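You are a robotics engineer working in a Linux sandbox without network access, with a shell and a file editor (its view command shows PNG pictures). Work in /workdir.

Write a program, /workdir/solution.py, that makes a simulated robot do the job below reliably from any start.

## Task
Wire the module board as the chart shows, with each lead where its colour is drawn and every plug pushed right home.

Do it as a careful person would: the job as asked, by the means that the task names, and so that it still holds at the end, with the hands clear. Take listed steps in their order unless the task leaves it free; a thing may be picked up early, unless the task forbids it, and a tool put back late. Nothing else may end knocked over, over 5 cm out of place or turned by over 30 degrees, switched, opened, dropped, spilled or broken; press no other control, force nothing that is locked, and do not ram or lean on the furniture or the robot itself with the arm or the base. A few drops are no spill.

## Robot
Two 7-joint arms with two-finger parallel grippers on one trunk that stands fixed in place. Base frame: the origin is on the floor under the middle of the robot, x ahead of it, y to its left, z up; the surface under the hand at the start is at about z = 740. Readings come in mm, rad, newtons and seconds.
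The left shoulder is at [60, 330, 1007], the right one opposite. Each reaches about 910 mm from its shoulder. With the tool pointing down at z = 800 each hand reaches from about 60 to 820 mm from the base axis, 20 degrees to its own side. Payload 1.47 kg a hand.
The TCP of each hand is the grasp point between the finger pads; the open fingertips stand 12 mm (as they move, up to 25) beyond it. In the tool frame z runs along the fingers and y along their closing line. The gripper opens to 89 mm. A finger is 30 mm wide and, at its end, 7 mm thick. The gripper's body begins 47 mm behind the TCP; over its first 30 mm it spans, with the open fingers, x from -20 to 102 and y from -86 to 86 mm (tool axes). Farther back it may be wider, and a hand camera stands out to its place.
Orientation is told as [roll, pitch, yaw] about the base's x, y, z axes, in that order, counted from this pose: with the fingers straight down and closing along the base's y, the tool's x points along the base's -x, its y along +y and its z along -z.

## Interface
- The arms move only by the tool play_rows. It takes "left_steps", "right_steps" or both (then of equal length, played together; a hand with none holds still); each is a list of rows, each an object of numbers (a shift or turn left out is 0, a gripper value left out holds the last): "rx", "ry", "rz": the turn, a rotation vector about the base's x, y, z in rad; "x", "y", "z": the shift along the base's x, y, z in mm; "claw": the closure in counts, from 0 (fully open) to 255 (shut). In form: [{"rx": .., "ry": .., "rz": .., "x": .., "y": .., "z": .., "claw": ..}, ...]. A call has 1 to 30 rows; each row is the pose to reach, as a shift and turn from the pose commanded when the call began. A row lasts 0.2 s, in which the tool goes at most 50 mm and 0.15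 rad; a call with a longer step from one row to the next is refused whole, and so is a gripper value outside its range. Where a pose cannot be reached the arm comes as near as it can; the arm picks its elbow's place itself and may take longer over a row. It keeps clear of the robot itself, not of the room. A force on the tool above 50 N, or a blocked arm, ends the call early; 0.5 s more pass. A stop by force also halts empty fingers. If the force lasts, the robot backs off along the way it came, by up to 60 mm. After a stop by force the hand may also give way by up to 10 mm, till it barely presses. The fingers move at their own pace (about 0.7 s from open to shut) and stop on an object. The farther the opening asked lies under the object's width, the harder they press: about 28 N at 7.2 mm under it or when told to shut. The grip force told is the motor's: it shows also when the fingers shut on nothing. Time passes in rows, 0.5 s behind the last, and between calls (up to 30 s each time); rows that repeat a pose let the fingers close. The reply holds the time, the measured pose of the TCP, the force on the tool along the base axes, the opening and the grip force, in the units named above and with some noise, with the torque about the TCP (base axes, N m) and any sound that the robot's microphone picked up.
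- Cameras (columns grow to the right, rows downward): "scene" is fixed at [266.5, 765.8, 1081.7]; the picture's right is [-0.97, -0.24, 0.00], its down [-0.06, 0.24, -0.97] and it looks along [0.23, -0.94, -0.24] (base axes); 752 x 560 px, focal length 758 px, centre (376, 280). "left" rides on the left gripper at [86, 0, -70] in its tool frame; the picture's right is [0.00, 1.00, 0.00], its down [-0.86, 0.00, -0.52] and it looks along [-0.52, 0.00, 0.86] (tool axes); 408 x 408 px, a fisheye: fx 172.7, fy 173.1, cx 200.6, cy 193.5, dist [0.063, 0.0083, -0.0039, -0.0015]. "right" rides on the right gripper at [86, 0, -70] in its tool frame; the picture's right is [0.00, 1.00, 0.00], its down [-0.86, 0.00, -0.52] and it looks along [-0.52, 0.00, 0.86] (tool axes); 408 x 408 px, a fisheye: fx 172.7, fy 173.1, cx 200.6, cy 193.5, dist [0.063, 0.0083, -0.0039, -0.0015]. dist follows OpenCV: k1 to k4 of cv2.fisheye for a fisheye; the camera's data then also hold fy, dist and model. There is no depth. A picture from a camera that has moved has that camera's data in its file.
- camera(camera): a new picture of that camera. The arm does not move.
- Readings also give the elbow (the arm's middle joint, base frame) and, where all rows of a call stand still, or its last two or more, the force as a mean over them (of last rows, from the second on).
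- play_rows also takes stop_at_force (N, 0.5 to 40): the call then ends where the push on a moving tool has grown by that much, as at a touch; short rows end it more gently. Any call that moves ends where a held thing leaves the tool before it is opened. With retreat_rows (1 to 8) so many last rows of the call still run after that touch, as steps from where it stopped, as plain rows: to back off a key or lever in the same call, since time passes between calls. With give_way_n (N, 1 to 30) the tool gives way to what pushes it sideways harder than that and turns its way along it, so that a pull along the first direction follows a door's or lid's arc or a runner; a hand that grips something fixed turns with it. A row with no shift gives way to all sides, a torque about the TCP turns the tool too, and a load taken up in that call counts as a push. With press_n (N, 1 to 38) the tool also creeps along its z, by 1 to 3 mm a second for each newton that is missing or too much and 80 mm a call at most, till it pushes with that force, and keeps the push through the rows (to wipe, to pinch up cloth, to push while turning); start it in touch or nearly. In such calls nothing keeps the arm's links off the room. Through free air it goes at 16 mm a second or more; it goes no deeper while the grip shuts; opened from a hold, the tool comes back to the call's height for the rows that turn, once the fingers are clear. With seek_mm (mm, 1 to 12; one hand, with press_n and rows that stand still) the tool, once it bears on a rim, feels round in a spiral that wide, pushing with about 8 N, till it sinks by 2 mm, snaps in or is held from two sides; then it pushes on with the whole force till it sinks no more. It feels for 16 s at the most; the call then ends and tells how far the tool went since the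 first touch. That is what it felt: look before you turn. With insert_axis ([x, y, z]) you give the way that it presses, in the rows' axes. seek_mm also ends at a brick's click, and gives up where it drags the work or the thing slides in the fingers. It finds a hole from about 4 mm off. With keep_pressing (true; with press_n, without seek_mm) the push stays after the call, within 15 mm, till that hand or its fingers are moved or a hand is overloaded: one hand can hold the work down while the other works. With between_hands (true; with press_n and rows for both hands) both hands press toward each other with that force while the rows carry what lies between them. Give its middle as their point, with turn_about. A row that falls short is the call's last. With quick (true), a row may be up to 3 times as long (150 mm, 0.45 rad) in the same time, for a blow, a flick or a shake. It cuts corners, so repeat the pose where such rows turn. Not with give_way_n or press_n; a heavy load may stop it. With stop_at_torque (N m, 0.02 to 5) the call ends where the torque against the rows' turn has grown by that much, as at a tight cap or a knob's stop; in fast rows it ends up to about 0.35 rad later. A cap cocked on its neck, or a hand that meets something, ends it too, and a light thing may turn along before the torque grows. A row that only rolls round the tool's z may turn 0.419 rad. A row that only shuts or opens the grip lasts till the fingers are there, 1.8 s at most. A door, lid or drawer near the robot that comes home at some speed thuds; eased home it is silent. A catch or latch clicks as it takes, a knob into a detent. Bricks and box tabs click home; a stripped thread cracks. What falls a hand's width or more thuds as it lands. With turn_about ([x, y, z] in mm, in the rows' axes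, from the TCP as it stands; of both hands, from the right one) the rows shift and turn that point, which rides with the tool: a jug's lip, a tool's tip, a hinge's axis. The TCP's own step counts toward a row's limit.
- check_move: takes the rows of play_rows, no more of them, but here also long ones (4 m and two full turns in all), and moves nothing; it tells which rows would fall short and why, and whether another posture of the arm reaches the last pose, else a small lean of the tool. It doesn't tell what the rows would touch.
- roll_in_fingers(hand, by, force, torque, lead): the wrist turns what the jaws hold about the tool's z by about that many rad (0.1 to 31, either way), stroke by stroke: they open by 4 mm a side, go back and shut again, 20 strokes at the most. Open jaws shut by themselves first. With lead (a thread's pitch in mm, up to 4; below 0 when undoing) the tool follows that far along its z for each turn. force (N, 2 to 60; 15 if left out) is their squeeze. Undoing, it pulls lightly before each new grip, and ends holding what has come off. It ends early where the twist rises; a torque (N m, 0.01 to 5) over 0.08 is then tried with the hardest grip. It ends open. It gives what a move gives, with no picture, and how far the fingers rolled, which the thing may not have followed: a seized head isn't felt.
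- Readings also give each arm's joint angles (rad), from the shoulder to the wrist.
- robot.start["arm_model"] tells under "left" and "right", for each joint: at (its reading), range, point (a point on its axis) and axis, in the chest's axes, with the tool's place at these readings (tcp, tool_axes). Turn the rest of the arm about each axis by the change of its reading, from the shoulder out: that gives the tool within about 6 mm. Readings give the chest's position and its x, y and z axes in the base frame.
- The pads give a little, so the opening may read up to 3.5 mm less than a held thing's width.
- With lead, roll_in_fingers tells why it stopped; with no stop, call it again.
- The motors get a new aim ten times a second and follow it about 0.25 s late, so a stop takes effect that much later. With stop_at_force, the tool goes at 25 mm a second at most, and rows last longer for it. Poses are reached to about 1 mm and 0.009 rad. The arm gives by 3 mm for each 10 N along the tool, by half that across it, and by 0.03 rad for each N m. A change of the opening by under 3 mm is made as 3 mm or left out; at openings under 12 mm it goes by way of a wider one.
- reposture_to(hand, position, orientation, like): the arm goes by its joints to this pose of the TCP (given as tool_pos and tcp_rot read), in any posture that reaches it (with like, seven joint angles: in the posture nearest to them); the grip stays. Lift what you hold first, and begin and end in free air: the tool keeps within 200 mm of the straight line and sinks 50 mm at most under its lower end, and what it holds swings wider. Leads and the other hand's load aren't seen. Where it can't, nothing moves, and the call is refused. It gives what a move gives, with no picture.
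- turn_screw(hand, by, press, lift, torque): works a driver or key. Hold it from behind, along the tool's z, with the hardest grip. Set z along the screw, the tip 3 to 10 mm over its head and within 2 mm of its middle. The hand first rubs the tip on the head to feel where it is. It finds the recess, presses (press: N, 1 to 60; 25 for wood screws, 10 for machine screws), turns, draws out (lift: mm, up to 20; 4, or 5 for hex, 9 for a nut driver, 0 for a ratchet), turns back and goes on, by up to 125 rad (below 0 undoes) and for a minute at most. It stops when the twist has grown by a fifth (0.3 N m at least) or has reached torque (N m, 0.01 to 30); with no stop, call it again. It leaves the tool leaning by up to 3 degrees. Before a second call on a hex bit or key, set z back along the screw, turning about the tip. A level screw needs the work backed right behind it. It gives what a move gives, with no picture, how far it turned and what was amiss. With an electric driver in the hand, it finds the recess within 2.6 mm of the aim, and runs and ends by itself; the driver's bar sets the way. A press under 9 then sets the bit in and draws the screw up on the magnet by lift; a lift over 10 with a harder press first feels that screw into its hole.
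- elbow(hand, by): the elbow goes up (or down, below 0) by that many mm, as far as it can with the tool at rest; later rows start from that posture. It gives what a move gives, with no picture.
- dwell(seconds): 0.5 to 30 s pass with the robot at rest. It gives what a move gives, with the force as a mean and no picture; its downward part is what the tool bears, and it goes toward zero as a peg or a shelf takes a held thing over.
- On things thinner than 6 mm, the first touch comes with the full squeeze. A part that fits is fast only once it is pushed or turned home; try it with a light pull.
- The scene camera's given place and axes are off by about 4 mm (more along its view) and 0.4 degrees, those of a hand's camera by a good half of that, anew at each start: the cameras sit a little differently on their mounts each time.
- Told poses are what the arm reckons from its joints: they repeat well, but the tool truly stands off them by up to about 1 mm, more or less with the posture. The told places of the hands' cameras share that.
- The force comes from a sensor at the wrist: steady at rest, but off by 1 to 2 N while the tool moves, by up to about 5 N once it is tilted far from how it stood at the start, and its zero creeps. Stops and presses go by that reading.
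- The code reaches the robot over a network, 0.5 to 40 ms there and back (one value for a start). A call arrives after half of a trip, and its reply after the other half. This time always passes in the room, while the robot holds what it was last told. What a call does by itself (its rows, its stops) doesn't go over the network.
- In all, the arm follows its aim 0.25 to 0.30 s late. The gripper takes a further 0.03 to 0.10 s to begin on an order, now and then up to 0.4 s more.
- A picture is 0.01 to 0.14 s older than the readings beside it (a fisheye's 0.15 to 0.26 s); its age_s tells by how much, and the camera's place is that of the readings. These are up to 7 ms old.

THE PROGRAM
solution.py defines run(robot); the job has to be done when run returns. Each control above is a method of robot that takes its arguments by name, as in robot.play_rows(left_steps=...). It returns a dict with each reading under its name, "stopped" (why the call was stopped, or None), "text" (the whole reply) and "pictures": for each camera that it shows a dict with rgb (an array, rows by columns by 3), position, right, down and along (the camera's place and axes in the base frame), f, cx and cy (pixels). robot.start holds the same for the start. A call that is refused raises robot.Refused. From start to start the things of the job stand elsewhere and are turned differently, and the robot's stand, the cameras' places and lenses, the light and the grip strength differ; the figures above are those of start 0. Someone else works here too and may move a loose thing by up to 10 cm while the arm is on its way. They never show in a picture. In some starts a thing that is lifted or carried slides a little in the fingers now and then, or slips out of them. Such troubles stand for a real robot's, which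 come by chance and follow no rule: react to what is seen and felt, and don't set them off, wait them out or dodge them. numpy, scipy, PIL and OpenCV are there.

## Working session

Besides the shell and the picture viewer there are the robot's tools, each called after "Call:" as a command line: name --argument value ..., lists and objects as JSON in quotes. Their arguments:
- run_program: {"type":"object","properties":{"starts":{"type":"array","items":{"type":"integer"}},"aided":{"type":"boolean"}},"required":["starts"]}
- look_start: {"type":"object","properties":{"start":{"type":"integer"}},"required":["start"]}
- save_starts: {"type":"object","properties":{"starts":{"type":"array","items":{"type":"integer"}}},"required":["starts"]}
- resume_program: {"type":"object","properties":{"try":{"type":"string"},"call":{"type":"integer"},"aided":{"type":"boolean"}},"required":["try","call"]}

Start 0 reads:
time: 0.0
left_tool_pos: [451.3, 101.4, 1030.1]
left_tcp_rot: [0.0, 0.002, 0.0]
left_wrist_force: [0.0, 0.0, 0.0]
left_wrist_torque: [0.0, 0.0, 0.0]
left_finger_gap: 88.8
left_finger_force: 0.1
left_joint angles: [0.482, -0.084, 0.044, 1.953, 0.005, 1.276, -2.616]
left_elbow: [82.8, 315.0, 1303.0]
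right_tool_pos: [413.1, -209.1, 1028.9]
right_tcp_rot: [0.0, 0.0, -0.002]
right_wrist_force: [0.0, 0.0, 0.0]
right_wrist_torque: [0.0, 0.0, 0.0]
right_finger_gap: 88.8
right_finger_force: 0.2
right_joint angles: [1.381, -0.585, -0.833, 2.197, -0.429, 1.381, -2.416]
right_elbow: [72.9, -467.1, 1271.1]
chest position: [0.1, 0.2, 1007.1]
chest axes: [[1.0, -0.0002, 0.0], [0.0002, 1.0, 0.0], [0.0, 0.0, 1.0]]
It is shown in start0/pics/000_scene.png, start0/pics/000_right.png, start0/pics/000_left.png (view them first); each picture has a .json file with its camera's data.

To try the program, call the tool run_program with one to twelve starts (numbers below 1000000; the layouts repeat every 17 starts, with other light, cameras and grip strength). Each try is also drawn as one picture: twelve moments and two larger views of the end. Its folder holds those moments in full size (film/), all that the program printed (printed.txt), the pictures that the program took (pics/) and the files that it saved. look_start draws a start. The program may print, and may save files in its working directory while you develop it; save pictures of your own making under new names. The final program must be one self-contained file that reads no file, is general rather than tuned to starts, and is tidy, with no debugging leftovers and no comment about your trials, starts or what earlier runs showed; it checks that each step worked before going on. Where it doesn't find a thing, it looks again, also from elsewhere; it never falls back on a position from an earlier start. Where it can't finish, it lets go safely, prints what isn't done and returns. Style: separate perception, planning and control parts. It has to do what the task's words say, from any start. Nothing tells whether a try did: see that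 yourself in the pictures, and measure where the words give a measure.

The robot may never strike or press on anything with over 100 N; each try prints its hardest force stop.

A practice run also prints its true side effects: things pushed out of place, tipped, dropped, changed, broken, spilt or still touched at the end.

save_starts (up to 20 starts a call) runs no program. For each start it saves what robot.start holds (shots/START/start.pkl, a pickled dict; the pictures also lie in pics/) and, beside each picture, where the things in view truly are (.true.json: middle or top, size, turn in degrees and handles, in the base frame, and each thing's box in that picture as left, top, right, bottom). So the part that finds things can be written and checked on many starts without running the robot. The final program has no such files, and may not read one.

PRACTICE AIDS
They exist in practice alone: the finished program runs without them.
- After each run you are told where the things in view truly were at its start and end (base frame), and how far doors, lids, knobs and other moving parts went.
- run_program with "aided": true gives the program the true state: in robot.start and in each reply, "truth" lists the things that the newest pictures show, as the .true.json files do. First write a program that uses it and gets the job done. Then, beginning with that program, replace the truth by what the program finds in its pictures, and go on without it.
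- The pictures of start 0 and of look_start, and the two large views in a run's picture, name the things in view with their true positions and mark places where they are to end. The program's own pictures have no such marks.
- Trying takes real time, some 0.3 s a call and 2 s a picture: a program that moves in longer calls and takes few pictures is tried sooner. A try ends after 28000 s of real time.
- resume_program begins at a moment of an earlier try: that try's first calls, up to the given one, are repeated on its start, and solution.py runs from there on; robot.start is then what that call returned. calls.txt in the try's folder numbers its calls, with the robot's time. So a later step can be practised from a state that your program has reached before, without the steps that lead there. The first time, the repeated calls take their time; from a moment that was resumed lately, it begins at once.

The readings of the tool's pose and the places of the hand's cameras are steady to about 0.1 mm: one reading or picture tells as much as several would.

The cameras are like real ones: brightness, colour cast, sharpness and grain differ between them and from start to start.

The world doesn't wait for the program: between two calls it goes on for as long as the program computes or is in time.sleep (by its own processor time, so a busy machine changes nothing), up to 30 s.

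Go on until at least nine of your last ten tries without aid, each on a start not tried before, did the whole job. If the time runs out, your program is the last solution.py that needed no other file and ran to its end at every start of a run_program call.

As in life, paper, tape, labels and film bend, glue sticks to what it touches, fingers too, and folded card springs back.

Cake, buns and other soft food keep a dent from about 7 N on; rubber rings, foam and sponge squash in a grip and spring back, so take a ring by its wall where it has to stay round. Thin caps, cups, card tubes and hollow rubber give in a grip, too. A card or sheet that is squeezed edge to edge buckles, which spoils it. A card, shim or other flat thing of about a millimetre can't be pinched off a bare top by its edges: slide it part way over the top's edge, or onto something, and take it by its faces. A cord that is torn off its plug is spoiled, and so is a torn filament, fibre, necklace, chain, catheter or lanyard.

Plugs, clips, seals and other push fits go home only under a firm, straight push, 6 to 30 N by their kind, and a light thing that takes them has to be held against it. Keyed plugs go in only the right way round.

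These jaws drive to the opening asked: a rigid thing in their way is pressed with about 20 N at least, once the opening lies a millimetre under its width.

```bash
cd /workdir; ls -laR . | head -50; cat start0/pics/*.json; nproc; free -g; python3 -c "import cv2, numpy, scipy; print(cv2.__version__, numpy.__version__, scipy.__version__)"; pip list 2>/dev/null
```

```text
.:
total 16
drwxr-xr-x  4 agent agent 4096 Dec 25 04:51 .
drwxr-xr-x 22 root  root  4096 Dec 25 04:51 ..
drwxr-xr-x  2 agent agent 4096 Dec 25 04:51 pics
drwxr-xr-x  3 agent agent 4096 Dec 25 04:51 start0

./pics:
total 8
drwxr-xr-x 2 agent agent 4096 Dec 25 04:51 .
drwxr-xr-x 4 agent agent 4096 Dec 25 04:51 ..

./start0:
total 12
drwxr-xr-x 3 agent agent 4096 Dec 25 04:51 .
drwxr-xr-x 4 agent agent 4096 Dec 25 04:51 ..
drwxr-xr-x 2 agent agent 4096 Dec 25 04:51 pics

./start0/pics:
total 1008
drwxr-xr-x 2 agent agent   4096 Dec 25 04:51 .
drwxr-xr-x 3 agent agent   4096 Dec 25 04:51 ..
-rw-r--r-- 1 agent agent    269 Jan  1  1970 000_left.json
-rw-r--r-- 1 agent agent 255888 Jan  1  1970 000_left.png
-rw-r--r-- 1 agent agent    270 Jan  1  1970 000_right.json
-rw-r--r-- 1 agent agent 205580 Jan  1  1970 000_right.png
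-rw-r--r-- 1 agent agent    197 Jan  1  1970 000_scene.json
-rw-r--r-- 1 agent agent 544461 Jan  1  1970 000_scene.png
{"position": [365.2, 100.5, 1100.1], "right": [-0.0018, 1.0, 0.0004], "down": [0.8577, 0.0014, 0.5142], "along": [0.5142, 0.0012, -0.8577], "f": 172.7, "cx": 200.6, "cy": 193.5, "fy": 173.1, "dist": [0.063, 0.0083, -0.0039, -0.0015], "model": "fisheye", "age_s": 0.189}{"position": [327.1, -208.6, 1099.9], "right": [-0.0008, 1.0, 0.0002], "down": [0.8563, 0.0005, 0.5165], "along": [0.5165, 0.0006, -0.8563], "f": 172.7, "cx": 200.6, "cy": 193.5, "fy": 173.1, "dist": [0.063, 0.0083, -0.0039, -0.0015], "model": "fisheye", "age_s": 0.238}{"position": [266.5, 765.8, 1081.7], "right": [-0.9703, -0.2417, 0.0], "down": [-0.0587, 0.2357, -0.9701], "along": [0.2345, -0.9413, -0.2429], "f": 758.2, "cx": 376.0, "cy": 280.0, "age_s": 0.053}2
               total        used        free      shared  buff/cache   available
Mem:               3           0           3           0           0           3
Swap:              0           0           0
4.12.0 2.3.5 1.16.1
```

View /workdir/start0/pics/000_scene.png

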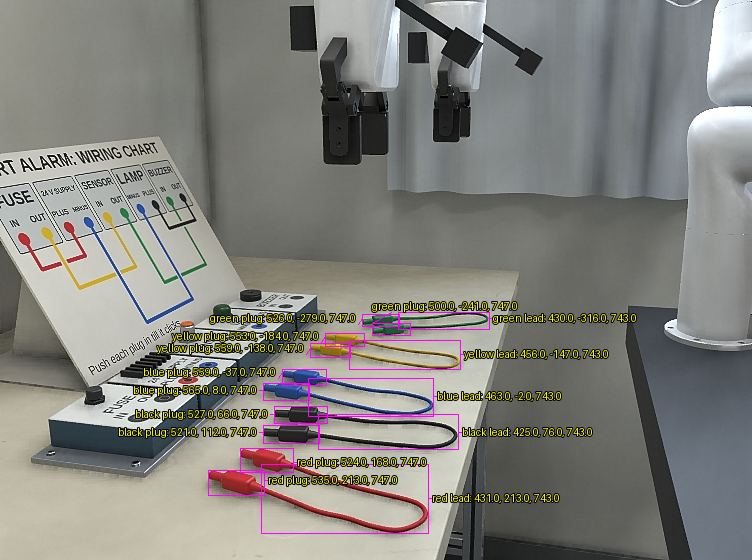

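View /workdir/start0/pics/000_right.png

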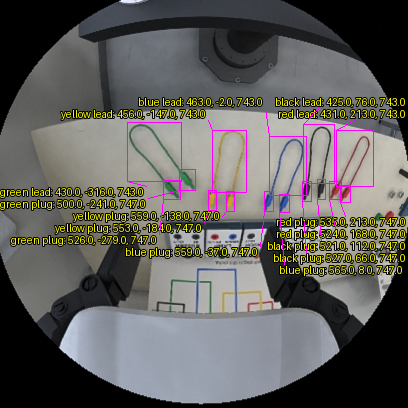

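View /workdir/start0/pics/000_left.png

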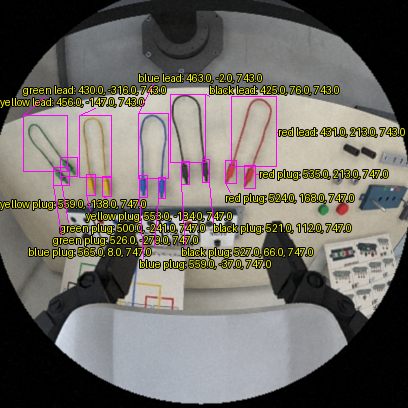

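Call:
save_starts --starts '[0,1,2,3,4,5,6,7,8,9,10,11,12,13,14,15,16]'

```text
shots/0: start.pkl, pics/000_scene.true.json, pics/000_right.true.json, pics/000_left.true.json
shots/1: start.pkl, pics/000_scene.true.json, pics/000_right.true.json, pics/000_left.true.json
shots/2: start.pkl, pics/000_scene.true.json, pics/000_right.true.json, pics/000_left.true.json
shots/3: start.pkl, pics/000_scene.true.json, pics/000_right.true.json, pics/000_left.true.json
shots/4: start.pkl, pics/000_scene.true.json, pics/000_right.true.json, pics/000_left.true.json
shots/5: start.pkl, pics/000_scene.true.json, pics/000_right.true.json, pics/000_left.true.json
shots/6: start.pkl, pics/000_scene.true.json, pics/000_right.true.json, pics/000_left.true.json
shots/7: start.pkl, pics/000_scene.true.json, pics/000_right.true.json, pics/000_left.true.json
shots/8: start.pkl, pics/000_scene.true.json, pics/000_right.true.json, pics/000_left.true.json
shots/9: start.pkl, pics/000_scene.true.json, pics/000_right.true.json, pics/000_left.true.json
shots/10: start.pkl, pics/000_scene.true.json, pics/000_right.true.json, pics/000_left.true.json
shots/11: start.pkl, pics/000_scene.true.json, pics/000_right.true.json, pics/000_left.true.json
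shots/12: start.pkl, pics/000_scene.true.json, pics/000_right.true.json, pics/000_left.true.json
shots/13: start.pkl, pics/000_scene.true.json, pics/000_right.true.json, pics/000_left.true.json
shots/14: start.pkl, pics/000_scene.true.json, pics/000_right.true.json, pics/000_left.true.json
shots/15: start.pkl, pics/000_scene.true.json, pics/000_right.true.json, pics/000_left.true.json
shots/16: start.pkl, pics/000_scene.true.json, pics/000_right.true.json, pics/000_left.true.json
```

```bash
cd /workdir; ls shots/0 shots/0/pics; cat shots/0/pics/000_scene.true.json; echo; cat shots/0/pics/000_left.true.json; python3 -c "
import pickle
s=pickle.load(open('shots/0/start.pkl','rb'))
for k,v in s.items():
    if k=='pictures':
        for c,p in v.items():
            print(c,{a:(b if a!='rgb' else b.shape) for a,b in p.items()})
    else: print(k,repr(v))
"
```

```text
shots/0:
pics
start.pkl

shots/0/pics:
000_left.json
000_left.png
000_left.true.json
000_right.json
000_right.png
000_right.true.json
000_scene.json
000_scene.png
000_scene.true.json
{"time_s": 0.0, "things": [{"name": "red lead", "centre": [431.0, 213.0, 743.0], "corners": [[509.0, 218.0, 747.0], [379.0, 243.0, 742.0], [369.0, 207.0, 742.0], [499.0, 174.0, 747.0]], "top_z": 747.0, "box": [261, 464, 428, 533]}, {"name": "red plug", "centre": [535.0, 213.0, 747.0], "size": [14.0, 14.0, 56.0], "yaw": -103.0, "tilt": 90, "foot_top_z": [740.0, 754.0], "box": [208, 470, 264, 495]}, {"name": "red plug", "centre": [524.0, 168.0, 747.0], "size": [14.0, 14.0, 56.0], "yaw": -103.0, "tilt": 90, "foot_top_z": [740.0, 754.0], "box": [240, 448, 293, 472]}, {"name": "yellow lead", "centre": [456.0, -147.0, 743.0], "corners": [[533.0, -134.0, 747.0], [401.0, -122.0, 742.0], [395.0, -158.0, 742.0], [527.0, -180.0, 747.0]],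 "top_z": 747.0, "box": [349, 340, 460, 369]}, {"name": "yellow plug", "centre": [559.0, -138.0, 747.0], "size": [14.0, 14.0, 56.0], "yaw": -98.0, "tilt": 90, "foot_top_z": [740.0, 754.0], "box": [310, 343, 350, 357]}, {"name": "yellow plug", "centre": [553.0, -184.0, 747.0], "size": [14.0, 14.0, 56.0], "yaw": -98.0, "tilt": 90, "foot_top_z": [740.0, 754.0], "box": [325, 333, 364, 346]}, {"name": "green lead", "centre": [430.0, -316.0, 743.0], "corners": [[504.0, -294.0, 747.0], [479.0, -255.0, 747.0], [375.0, -330.0, 742.0], [395.0, -362.0, 742.0]], "top_z": 747.0, "box": [398, 312, 489, 329]}, {"name": "green plug", "centre": [500.0, -241.0, 747.0], "size": [14.0, 14.0, 56.0], "yaw": -56.0, "tilt": 90, "foot_top_z": [740.0, 754.0], "box": [372, 323, 410, 335]}, {"name": "green plug", "centre": [526.0, -279.0, 747.0], "size": [14.0, 14.0, 56.0], "yaw": -56.0, "tilt": 90, "foot_top_z": [740.0, 754.0], "box": [362, 314, 399, 326]}, {"name": "black lead", "centre": [425.0, 76.0, 743.0], "corners": [[501.0, 63.0, 747.0], [495.0, 108.0, 747.0], [369.0, 88.0, 742.0], [369.0, 53.0, 742.0]], "top_z": 747.0, "box": [318, 414, 458, 449]}, {"name": "black plug", "centre": [521.0, 112.0, 747.0], "size": [14.0, 14.0, 56.0], "yaw": -83.0, "tilt": 90, "foot_top_z": [740.0, 754.0], "box": [263, 425, 319, 443]}, {"name": "black plug", "centre": [527.0, 66.0, 747.0], "size": [14.0, 14.0, 56.0], "yaw": -83.0, "tilt": 90, "foot_top_z": [740.0, 754.0], "box": [274, 406, 327, 423]}, {"name": "blue lead", "centre": [463.0, -2.0, 743.0], "corners": [[539.0, 12.0, 747.0], [412.0, 23.0, 742.0], [404.0, -12.0, 742.0], [534.0, -34.0, 747.0]], "top_z": 747.0, "box": [308, 378, 433, 416]}, {"name": "blue plug", "centre": [565.0, 8.0, 747.0], "size": [14.0, 14.0, 56.0], "yaw": -97.0, "tilt": 90, "foot_top_z":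 [740.0, 754.0], "box": [263, 383, 309, 400]}, {"name": "blue plug", "centre": [559.0, -37.0, 747.0], "size": [14.0, 14.0, 56.0], "yaw": -97.0, "tilt": 90, "foot_top_z": [740.0, 754.0], "box": [282, 369, 326, 385]}]}
{"time_s": 0.0, "things": [{"name": "red lead", "centre": [431.0, 213.0, 743.0], "corners": [[509.0, 218.0, 747.0], [379.0, 243.0, 742.0], [369.0, 207.0, 742.0], [499.0, 174.0, 747.0]], "top_z": 747.0, "box": [231, 96, 276, 166]}, {"name": "red plug", "centre": [535.0, 213.0, 747.0], "size": [14.0, 14.0, 56.0], "yaw": -103.0, "tilt": 90, "foot_top_z": [740.0, 754.0], "box": [244, 165, 255, 188]}, {"name": "red plug", "centre": [524.0, 168.0, 747.0], "size": [14.0, 14.0, 56.0], "yaw": -103.0, "tilt": 90, "foot_top_z": [740.0, 754.0], "box": [225, 160, 236, 183]}, {"name": "yellow lead", "centre": [456.0, -147.0, 743.0], "corners": [[533.0, -134.0, 747.0], [401.0, -122.0, 742.0], [395.0, -158.0, 742.0], [527.0, -180.0, 747.0]], "top_z": 747.0, "box": [79, 115, 111, 177]}, {"name": "yellow plug", "centre": [559.0, -138.0, 747.0], "size": [14.0, 14.0, 56.0], "yaw": -98.0, "tilt": 90, "foot_top_z": [740.0, 754.0], "box": [102, 176, 111, 196]}, {"name": "yellow plug", "centre": [553.0, -184.0, 747.0], "size": [14.0, 14.0, 56.0], "yaw": -98.0, "tilt": 90, "foot_top_z": [740.0, 754.0], "box": [86, 174, 95, 195]}, {"name": "green lead", "centre": [430.0, -316.0, 743.0], "corners": [[504.0, -294.0, 747.0], [479.0, -255.0, 747.0], [375.0, -330.0, 742.0], [395.0, -362.0, 742.0]], "top_z": 747.0, "box": [23, 115, 67, 171]}, {"name": "green plug", "centre": [500.0, -241.0, 747.0], "size": [14.0, 14.0, 56.0], "yaw": -56.0, "tilt": 90, "foot_top_z": [740.0, 754.0], "box": [60, 157, 77, 176]}, {"name": "green plug", "centre": [526.0, -279.0, 747.0], "size": [14.0, 14.0, 56.0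], "yaw": -56.0, "tilt": 90, "foot_top_z": [740.0, 754.0], "box": [53, 167, 69, 185]}, {"name": "black lead", "centre": [425.0, 76.0, 743.0], "corners": [[501.0, 63.0, 747.0], [495.0, 108.0, 747.0], [369.0, 88.0, 742.0], [369.0, 53.0, 742.0]], "top_z": 747.0, "box": [170, 94, 205, 162]}, {"name": "black plug", "centre": [521.0, 112.0, 747.0], "size": [14.0, 14.0, 56.0], "yaw": -83.0, "tilt": 90, "foot_top_z": [740.0, 754.0], "box": [202, 159, 209, 182]}, {"name": "black plug", "centre": [527.0, 66.0, 747.0], "size": [14.0, 14.0, 56.0], "yaw": -83.0, "tilt": 90, "foot_top_z": [740.0, 754.0], "box": [181, 161, 189, 184]}, {"name": "blue lead", "centre": [463.0, -2.0, 743.0], "corners": [[539.0, 12.0, 747.0], [412.0, 23.0, 742.0], [404.0, -12.0, 742.0], [534.0, -34.0, 747.0]], "top_z": 747.0, "box": [138, 113, 168, 178]}, {"name": "blue plug", "centre": [565.0, 8.0, 747.0], "size": [14.0, 14.0, 56.0], "yaw": -97.0, "tilt": 90, "foot_top_z": [740.0, 754.0], "box": [158, 177, 165, 198]}, {"name": "blue plug", "centre": [559.0, -37.0, 747.0], "size": [14.0, 14.0, 56.0], "yaw": -97.0, "tilt": 90, "foot_top_z": [740.0, 754.0], "box": [139, 175, 147, 197]}]}stopped None
text 'time: 0.0\nleft_tool_pos: [451.3, 101.4, 1030.1]\nleft_tcp_rot: [0.0, 0.002, 0.0]\nleft_wrist_force: [0.0, 0.0, 0.0]\nleft_wrist_torque: [0.0, 0.0, 0.0]\nleft_finger_gap: 88.8\nleft_finger_force: 0.1\nleft_joint angles: [0.482, -0.084, 0.044, 1.953, 0.005, 1.276, -2.616]\nleft_elbow: [82.8, 315.0, 1303.0]\nright_tool_pos: [413.1, -209.1, 1028.9]\nright_tcp_rot: [0.0, 0.0, -0.002]\nright_wrist_force: [0.0, 0.0, 0.0]\nright_wrist_torque: [0.0, 0.0, 0.0]\nright_finger_gap: 88.8\nright_finger_force: 0.2\nright_joint angles: [1.381, -0.585, -0.833, 2.197, -0.429, 1.381, -2.416]\nright_elbow: [72.9, -467.1, 1271.1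]\nchest position: [0.1, 0.2, 1007.1]\nchest axes: [[1.0, -0.0002, 0.0], [0.0002, 1.0, 0.0], [0.0, 0.0, 1.0]]'
time 0.0
left_tool_pos [451.3, 101.4, 1030.1]
left_tcp_rot [0.0, 0.002, 0.0]
left_wrist_force [0.0, 0.0, 0.0]
left_wrist_torque [0.0, 0.0, 0.0]
left_finger_gap 88.8
left_finger_force 0.1
left_joint angles [0.482, -0.084, 0.044, 1.953, 0.005, 1.276, -2.616]
left_elbow [82.8, 315.0, 1303.0]
right_tool_pos [413.1, -209.1, 1028.9]
right_tcp_rot [0.0, 0.0, -0.002]
right_wrist_force [0.0, 0.0, 0.0]
right_wrist_torque [0.0, 0.0, 0.0]
right_finger_gap 88.8
right_finger_force 0.2
right_joint angles [1.381, -0.585, -0.833, 2.197, -0.429, 1.381, -2.416]
right_elbow [72.9, -467.1, 1271.1]
chest position [0.1, 0.2, 1007.1]
chest axes [[1.0, -0.0002, 0.0], [0.0002, 1.0, 0.0], [0.0, 0.0, 1.0]]
scene {'position': array([ 266.5,  765.8, 1081.7]), 'right': array([-0.9703, -0.2417,  0.    ]), 'down': array([-0.0587,  0.2357, -0.9701]), 'along': array([ 0.2345, -0.9413, -0.2429]), 'f': 758.2, 'cx': 376.0, 'cy': 280.0, 'age_s': 0.053, 'rgb': (560, 752, 3)}
right {'position': array([ 327.1, -208.6, 1099.9]), 'right': array([-8.e-04,  1.e+00,  2.e-04]), 'down': array([8.563e-01, 5.000e-04, 5.165e-01]), 'along': array([ 5.165e-01,  6.000e-04, -8.563e-01]), 'f': 172.7, 'cx': 200.6, 'cy': 193.5, 'fy': 173.1, 'dist': array([ 0.063 ,  0.0083, -0.0039, -0.0015]), 'model': 'fisheye', 'age_s': 0.238, 'rgb': (408, 408, 3)}
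left {'position': array([ 365.2,  100.5, 1100.1]), 'right': array([-1.8e-03,  1.0e+00,  4.0e-04]), 'down': array([0.8577, 0.0014, 0.5142]), 'along': array([ 0.5142,  0.0012, -0.8577]), 'f': 172.7, 'cx': 200.6, 'cy': 193.5, 'fy': 173.1, 'dist': array([ 0.063 ,  0.0083, -0.0039, -0.0015]), 'model': 'fisheye', 'age_s': 0.189, 'rgb': (408, 408, 3)}
arm_model {'left': {'at': [0.48206, -0.08412, 0.04451, 1.9525, 0.00489, 1.27549, -2.61642], 'range': [[-3.05433, 3.05433], [-2.02458, 2.05949], [-3.05433, 3.05433], [-0.05236, 3.15905], [-3.05433, 3.05433], [-1.65806, 3.10669], [-3.05433, 3.05433]], 'point': [[60.0, 330.0, 0.0], [60.0, 330.0, 0.0], [38.2, 341.4, 292.0], [83.4, 315.1, 296.4], [386.2, 139.3, 270.0], [386.2, 139.3, 270.0], [451.8, 101.3, 172.8]], 'axis': [[0.0, 0.0, -1.0], [0.4636, 0.8861, 0.0], [0.0745, -0.039, -0.9965], [0.5023, 0.8647, 0.0037], [-0.8272, 0.4793, 0.2933], [0.5011, 0.8654, -0.0009], [0.0025, -0.0004, 1.0]], 'slides': [False, False, False, False, False, False, False], 'tcp': [451.4, 101.3, 23.0], 'tool_axes': [[-1.0, -0.0003, 0.0025], [-0.0003, 1.0, 0.0004], [-0.0025, 0.0004, -1.0]]}, 'right': {'at': [1.38125, -0.58486, -0.83235, 2.19772, -0.42865, 1.38125, -2.41536], 'range': [[-3.05433, 3.05433], [-2.02458, 2.05949], [-3.05433, 3.05433], [-0.05236, 3.15905], [-3.05433, 3.05433], [-1.65806, 3.10669], [-3.05433, 3.05433]], 'point': [[60.0, -330.0, 0.0], [60.0, -330.0, 0.0], [29.5, -488.9, 244.3], [73.2, -467.2, 263.8], [356.2, -259.4, 268.6], [356.2, -259.4, 268.6], [413.1, -208.9, 171.6]], 'axis': [[0.0, 0.0, 1.0], [-0.9821, 0.1885, 0.0], [-0.104, -0.5422, 0.8338], [-0.5449, 0.7324, 0.4082], [0.7348, 0.6516, -0.1882], [-0.6635, 0.7482, 0.0], [0.0002, 0.0002, -1.0]], 'slides': [False, False, False, False, False, False, False], 'tcp': [413.1, -208.9,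 21.8], 'tool_axes': [[-1.0, 0.0007, -0.0002], [0.0007, 1.0, 0.0002], [0.0002, 0.0002, -1.0]]}}
```

View /workdir/shots/0/pics/000_scene.png

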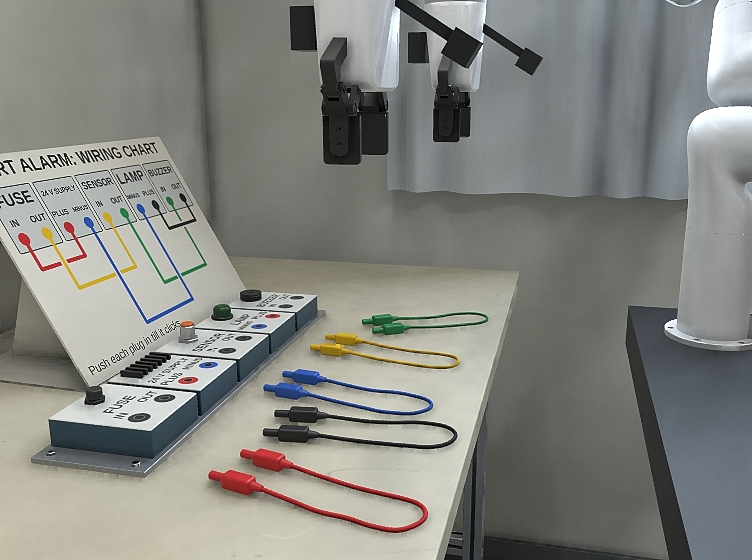

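```bash
cd /workdir; mkdir -p v; cat > mont.py <<'E'
import sys,cv2,numpy as np
def mont(ims,cols,out,scale=1.0):
    ims=[cv2.resize(i,None,fx=scale,fy=scale,interpolation=cv2.INTER_CUBIC if scale>1 else cv2.INTER_AREA) for i in ims]
    h=max(i.shape[0] for i in ims);w=max(i.shape[1] for i in ims)
    rows=(len(ims)+cols-1)//cols
    M=np.zeros((rows*h,cols*w,3),np.uint8)
    for k,i in enumerate(ims):
        M[k//cols*h:k//cols*h+i.shape[0],k%cols*w:k%cols*w+i.shape[1]]=i
    cv2.imwrite(out,M)
if __name__=='__main__':
    mont([cv2.imread(f) for f in sys.argv[4:]],int(sys.argv[2]),sys.argv[1],float(sys.argv[3]))
E
python3 mont.py v/a.png 3 0.85 shots/{1,2,3,4,5,6,7,8,9}/pics/000_scene.png; python3 mont.py v/b.png 3 0.85 shots/{10,11,12,13,14,15,16}/pics/000_scene.png
```

```text
(no output)
```

View /workdir/v/a.png

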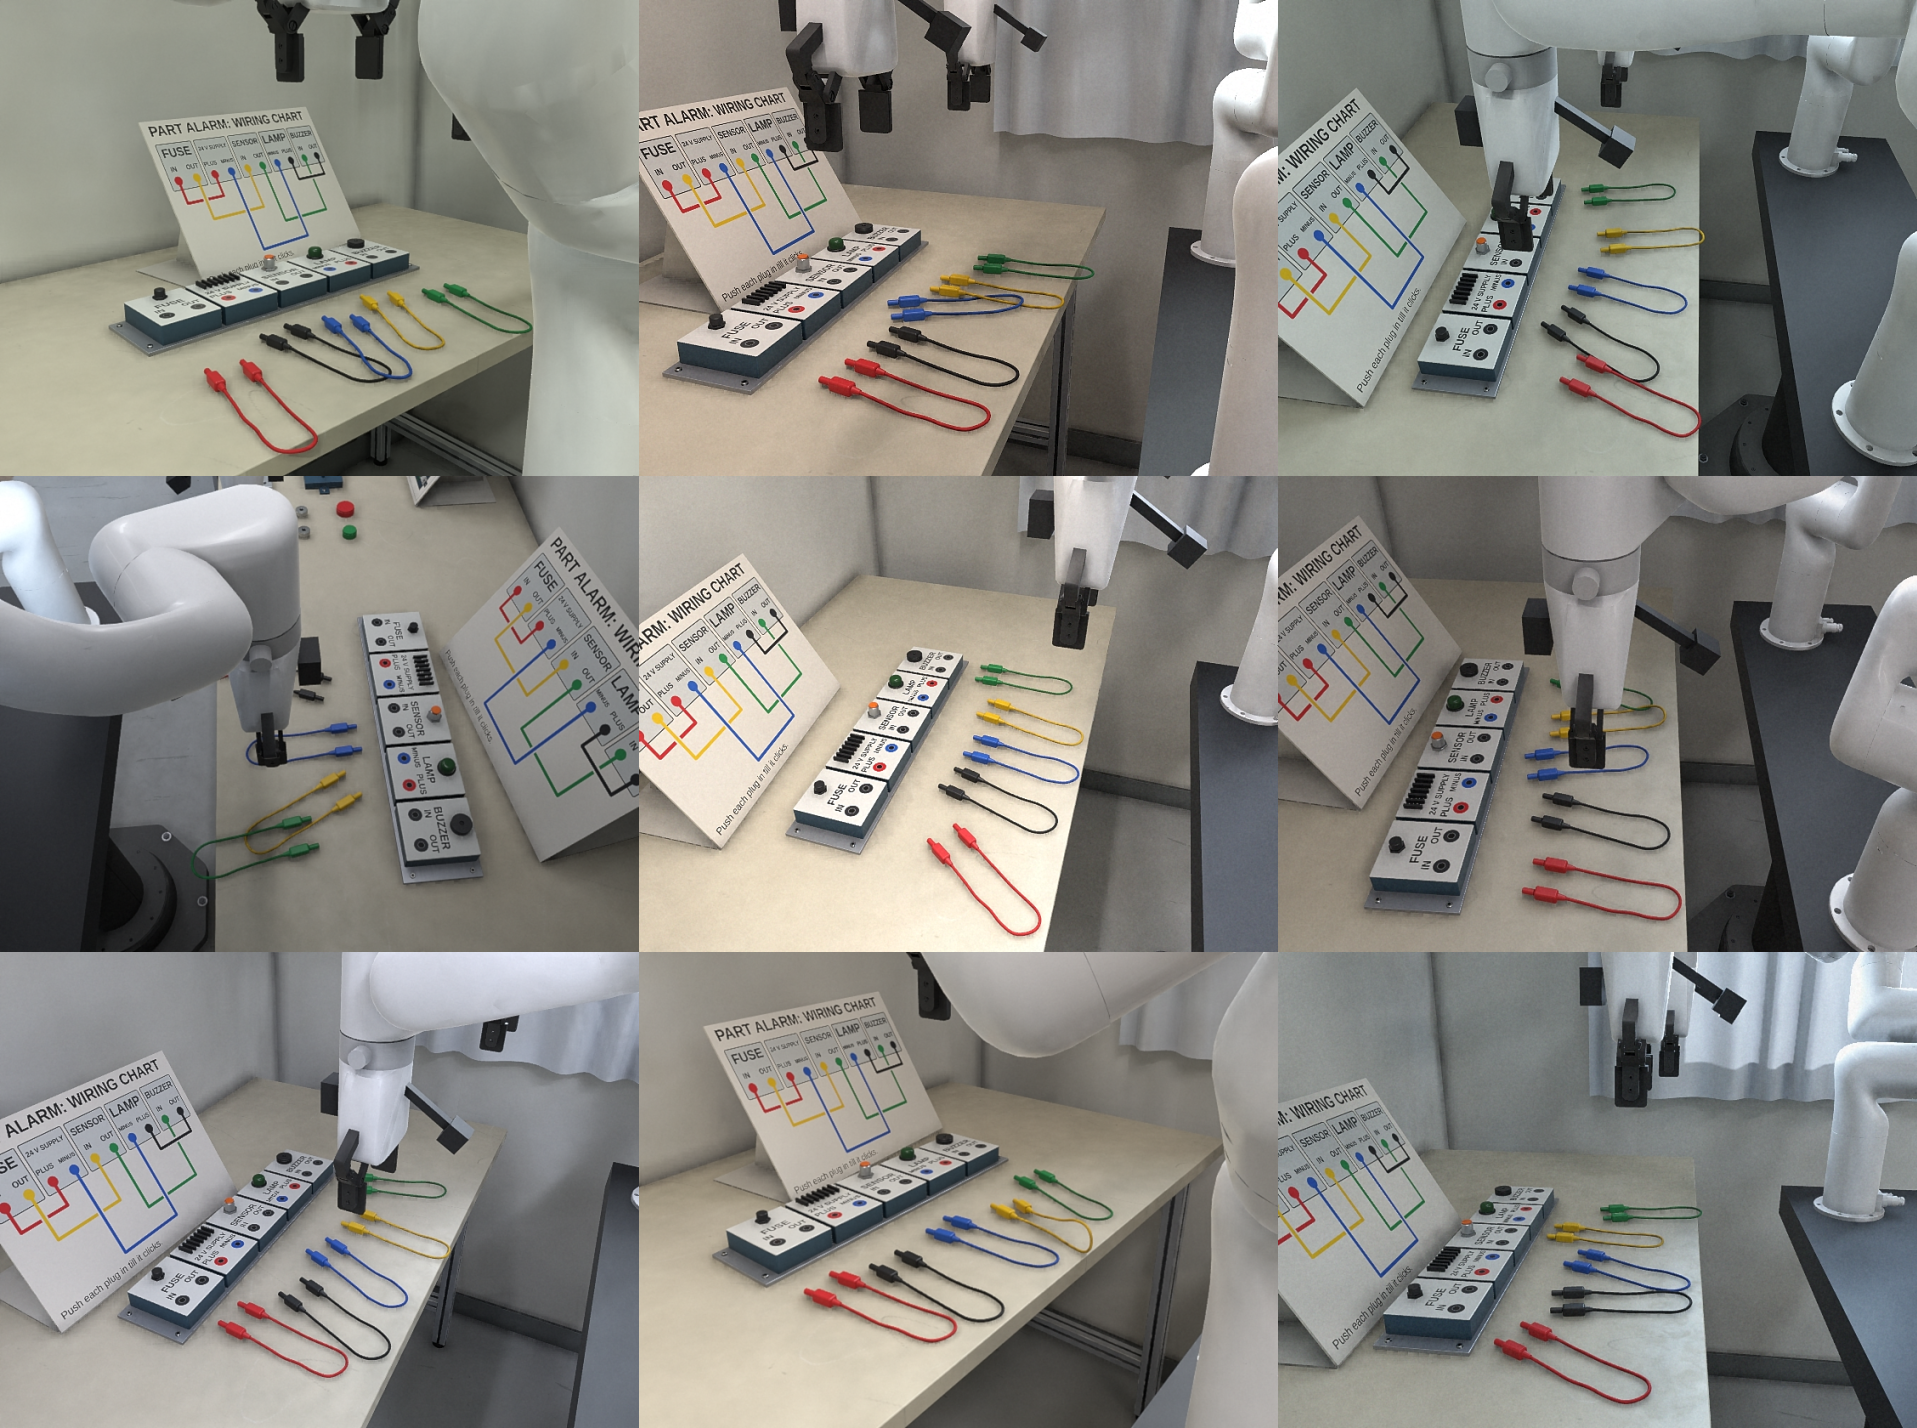

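View /workdir/v/b.png

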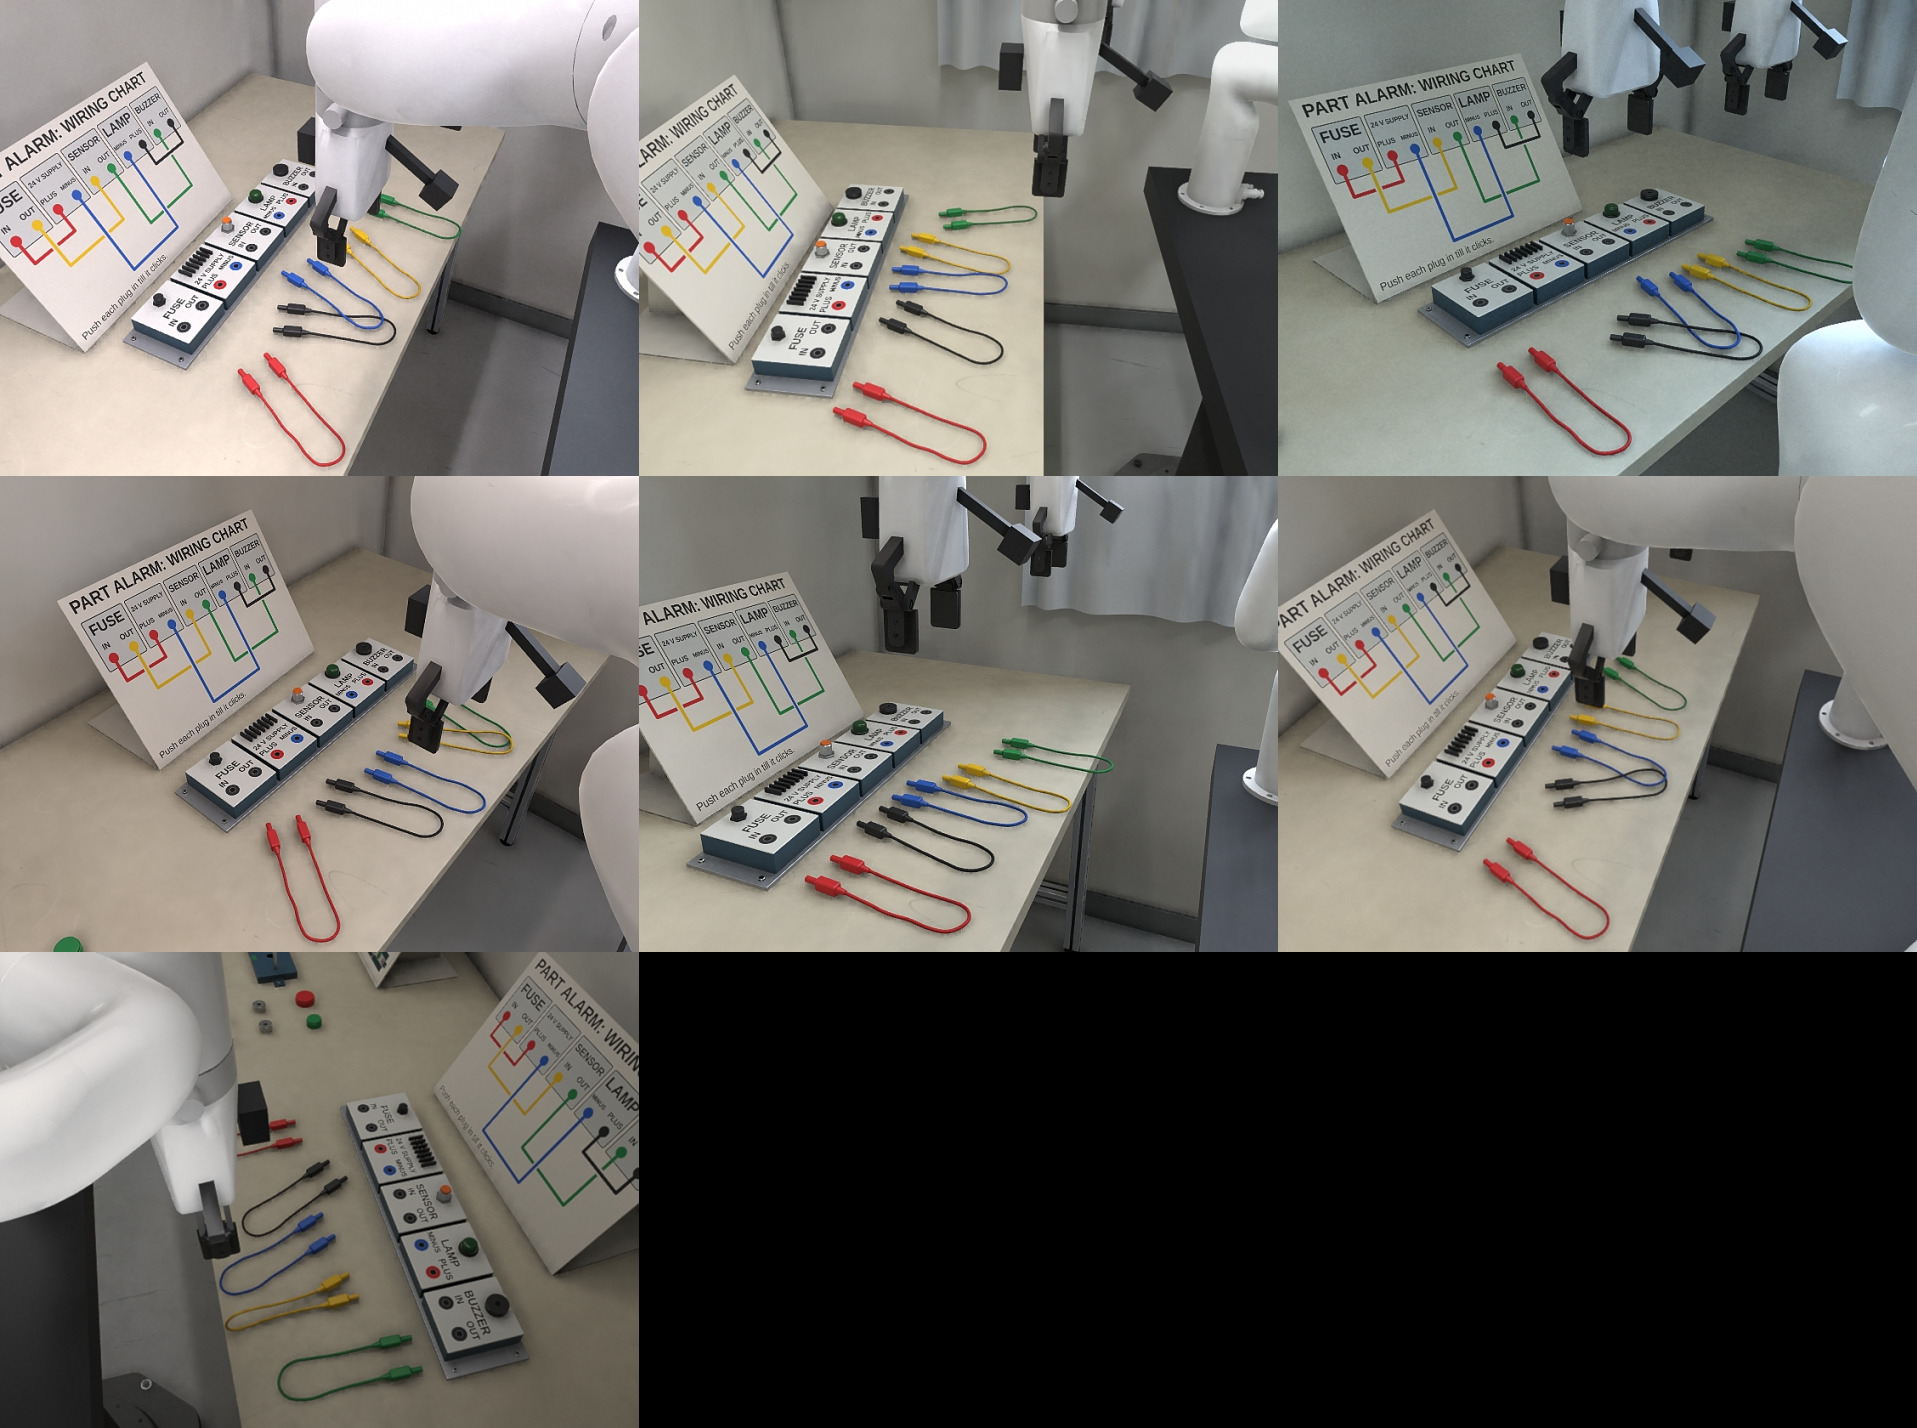

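```bash
cd /workdir; cat > t.py <<'E'
import json,pickle,numpy as np
for s in range(17):
    st=pickle.load(open(f'shots/{s}/start.pkl','rb'))
    T={}
    for c in ('scene','left','right'):
        for t in json.load(open(f'shots/{s}/pics/000_{c}.true.json'))['things']:
            T[(t['name'],tuple(t['centre']))]=t
    print(s,st['left_tool_pos'],st['left_tcp_rot'],st['right_tool_pos'],st['right_tcp_rot'],st['chest position'],st['pictures']['scene']['position'],st['pictures']['left']['f'],st['pictures']['right']['f'])
    print('   ',' '.join(f"{k[0].split()[0][:3]}({k[1][0]:.0f},{k[1][1]:.0f},{k[1][2]:.0f},{t['yaw']+90:.0f})" for k,t in sorted(T.items(),key=lambda a:-a[0][1][1]) if 'plug' in k[0]), set(k[0] for k in T if 'plug' not in k[0] and 'lead' not in k[0]))
E
python3 t.py; python3 mont.py v/a.png 2 2.3 shots/{0,4}/pics/000_{right,left}.png
```

```text
0 [451.3, 101.4, 1030.1] [0.0, 0.002, 0.0] [413.1, -209.1, 1028.9] [0.0, 0.0, -0.002] [0.1, 0.2, 1007.1] [ 266.5  765.8 1081.7] 172.7 172.7
    red(535,213,747,-13) red(524,168,747,-13) bla(521,112,747,7) bla(527,66,747,7) blu(565,8,747,-7) blu(559,-37,747,-7) yel(559,-138,747,-8) yel(553,-184,747,-8) gre(500,-241,747,34) gre(526,-279,747,34) set()
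1 [360.9, 289.9, 1100.6] [0.0, 0.0, 0.0] [454.2, -88.3, 1009.8] [0.0, 0.0, 0.0] [0.1, -0.2, 1007.1] [ -94.   707.9 1109.8] 172.7 172.7
    red(503,342,747,-11) red(494,297,747,-11) bla(540,225,747,7) bla(545,179,747,6) blu(531,131,747,-16) blu(509,98,747,-18) yel(557,31,747,-20) yel(540,-11,747,-24) gre(509,-66,747,-10) gre(501,-112,747,-10) set()
2 [438.0, 305.3, 1037.7] [0.002, 0.0, -0.002] [454.7, -87.4, 1020.7] [0.0, 0.0, 0.0] [0.1, 0.0, 1007.0] [ 155.5  828.3 1131.2] 172.7 172.7
    red(485,275,747,-10) red(477,230,747,-10) bla(472,181,747,-11) bla(463,136,747,-11) blu(480,84,747,31) blu(504,44,747,30) yel(462,-11,747,-1) yel(462,-57,747,0) gre(427,-119,747,9) gre(434,-164,747,9) {'spacer pillar'}
3 [505.0, 345.1, 1050.7] [0.0, 0.0, 0.0] [460.3, -49.8, 1018.4] [0.0, 0.0, 0.0] [-0.1, -0.2, 1007.1] [ 363.6  810.2 1398.7] 172.7 172.7
    red(463,334,747,-21) red(447,291,747,-21) bla(514,239,747,-32) bla(490,200,747,-32) blu(484,144,747,-11) blu(475,99,747,-11) yel(445,30,747,15) yel(457,-14,747,15) gre(498,-112,747,16) gre(510,-156,747,16) {'thumb nut'}
4 [433.8, 272.5, 1011.4] [0.0, 0.002, 0.0] [450.4, -107.3, 1042.1] [0.0, -0.002, 0.0] [0.1, 0.1, 1007.0] [ 466.6 -467.3 1591.9] 172.7 172.7
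    red(468,271,747,16) red(480,227,747,16) bla(530,176,747,-23) bla(512,134,747,-23) blu(560,60,747,4) blu(563,14,747,4) yel(533,-38,747,27) yel(555,-79,747,27) gre(469,-106,747,10) gre(477,-151,747,11) {'spacer pillar'}
5 [374.5, 114.3, 1106.8] [0.0, 0.0, 0.0] [398.0, -235.9, 1094.5] [0.0, 0.0, 0.0] [0.1, -0.0, 1007.0] [ 325.8  660.5 1386.4] 172.7 172.7
    red(515,180,747,-36) red(488,143,747,-36) bla(532,63,747,-15) bla(521,18,747,-15) blu(517,-28,747,-5) blu(513,-73,747,-5) yel(527,-139,747,-11) yel(518,-184,747,-11) gre(562,-255,747,2) gre(564,-300,747,2) set()
6 [411.4, 340.0, 1036.9] [-0.002, 0.0, -0.002] [389.8, -39.4, 1076.0] [0.0, 0.0, -0.002] [-0.1, -0.1, 1007.0] [ 370.7  781.7 1403.3] 172.7 172.7
    red(474,331,747,-8) red(467,285,747,-8) bla(481,214,747,-12) bla(472,169,747,-12) blu(501,120,747,14) blu(512,76,747,14) yel(480,20,747,13) yel(484,-25,747,14) gre(501,-112,747,-24) gre(484,-155,747,-26) {'spacer pillar'}
7 [453.0, 247.9, 1013.2] [-0.002, 0.0, -0.002] [385.1, -70.6, 1106.8] [0.002, -0.002, 0.0] [0.1, 0.0, 1006.9] [ 252.9  785.5 1373.1] 172.7 172.7
    red(620,312,747,-5) red(617,266,747,-5) bla(573,226,747,-18) bla(559,182,747,-18) blu(584,115,747,-20) blu(568,72,747,-20) yel(562,10,747,-5) yel(559,-36,747,-5) gre(598,-111,747,20) gre(614,-154,747,20) set()
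8 [377.1, 268.0, 1103.7] [0.0, -0.003, 0.002] [457.7, -66.9, 1035.4] [0.0, 0.001, -0.002] [-0.0, 0.0, 1007.1] [  -2.1  755.  1198.8] 172.7 172.7
    red(543,341,747,8) red(549,295,747,8) bla(523,255,747,-1) bla(521,209,747,-1) blu(529,133,747,7) blu(535,87,747,7) yel(504,18,747,-75) yel(491,-13,748,62) gre(537,-92,747,-15) gre(525,-135,747,-17) set()
9 [437.7, 150.1, 1048.5] [0.0, 0.0, 0.0] [408.0, -218.4, 1025.0] [0.0, 0.0, 0.0] [-0.2, -0.1, 1006.9] [ 393.3  770.1 1146.4] 172.7 172.7
    red(573,202,747,-27) red(552,162,747,-27) bla(520,108,747,10) bla(528,62,747,10) blu(529,-17,747,-19) blu(514,-60,747,-19) yel(576,-122,747,-3) yel(573,-168,747,-3) gre(493,-222,747,14) gre(503,-267,747,14) {'spacer pillar'}
10 [456.6, 72.4, 1031.8] [0.0, 0.0, -0.002] [421.6, -251.0, 1032.9] [0.0, -0.002, 0.0] [-0.2, -0.0, 1007.1] [ 272.4  521.2 1447.6] 172.7 172.7
    red(573,144,747,-25) red(554,103,747,-25) bla(565,36,747,20) bla(581,-7,747,18) blu(613,-66,747,-12) blu(588,-111,747,-18) yel(576,-180,747,-26) yel(556,-219,747,-27) gre(557,-296,747,-3) gre(555,-342,747,-3) {'spacer pillar'}
11 [420.0, 194.8, 1066.1] [0.0, 0.002, 0.002] [347.9, -181.7, 1100.2] [-0.002, -0.002, 0.001] [-0.1, 0.1, 1007.1] [ 449.3  760.6 1352.7] 172.7 172.7
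    red(636,294,747,-18) red(622,250,747,-18) bla(618,124,747,-22) bla(601,81,747,-22) blu(619,33,747,5) blu(624,-12,747,0) yel(625,-66,747,-18) yel(611,-111,747,-15) gre(558,-160,747,19) gre(573,-203,747,19) set()
12 [438.2, 149.1, 1031.1] [0.0, 0.0, 0.0] [440.5, -142.1, 1012.1] [0.0, 0.0, 0.0] [0.0, 0.1, 1007.2] [ -20.2  628.3 1242.1] 172.7 172.7
    red(485,264,747,-5) red(480,218,747,-5) bla(431,111,747,31) bla(455,72,747,32) blu(501,-3,747,-17) blu(474,-47,747,-17) yel(476,-89,747,5) yel(480,-135,747,5) gre(440,-188,747,17) gre(453,-232,747,17) set()
13 [416.7, 202.0, 1051.1] [0.0, -0.003, 0.002] [377.2, -105.0, 1083.4] [-0.003, 0.0, 0.0] [0.2, -0.1, 1007.1] [ 237.9  617.4 1436.2] 172.7 172.7
    red(610,281,747,-32) red(586,242,747,-32) bla(580,179,747,20) bla(596,135,747,20) blu(562,80,747,11) blu(571,35,747,12) yel(568,-31,747,26) yel(587,-56,747,30) gre(608,-120,747,-4) gre(596,-165,747,-3) set()
14 [454.7, 87.3, 1047.4] [0.0, 0.0, 0.0] [455.2, -374.1, 1043.5] [0.0, 0.0, -0.002] [-0.1, 0.0, 1006.9] [ 197.1  621.8 1196.2] 172.7 172.7
    red(562,137,747,-5) red(558,91,747,-5) bla(570,13,747,-11) bla(561,-32,747,-11) blu(560,-72,747,0) blu(560,-118,747,0) yel(518,-151,747,-9) yel(511,-197,747,-9) gre(477,-272,747,2) gre(478,-318,747,2) {'spacer pillar'}
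15 [386.6, 59.8, 1055.4] [0.002, -0.002, -0.005] [381.1, -262.2, 1069.9] [0.002, 0.0, -0.002] [-0.1, 0.1, 1007.0] [ 211.4  528.4 1444.9] 172.7 172.7
    red(502,174,747,-16) red(489,130,747,-16) bla(457,25,747,32) bla(485,-3,747,30) blu(508,-72,747,1) blu(493,-118,747,-5) yel(512,-156,747,5) yel(515,-202,747,5) gre(518,-300,747,-22) gre(501,-342,747,-22) set()
16 [409.4, 216.2, 1082.3] [0.0, 0.0, 0.0] [370.3, -126.2, 1106.0] [0.0, 0.0, 0.0] [-0.0, -0.2, 1006.9] [ 378.3 -477.2 1558.7] 172.7 172.7
    red(507,295,747,2) red(508,249,747,2) bla(544,179,747,25) bla(563,138,747,25) blu(505,76,747,24) blu(512,32,747,23) yel(514,-37,748,-71) yel(516,-68,747,68) gre(568,-146,747,-2) gre(567,-192,747,-2) set()
```

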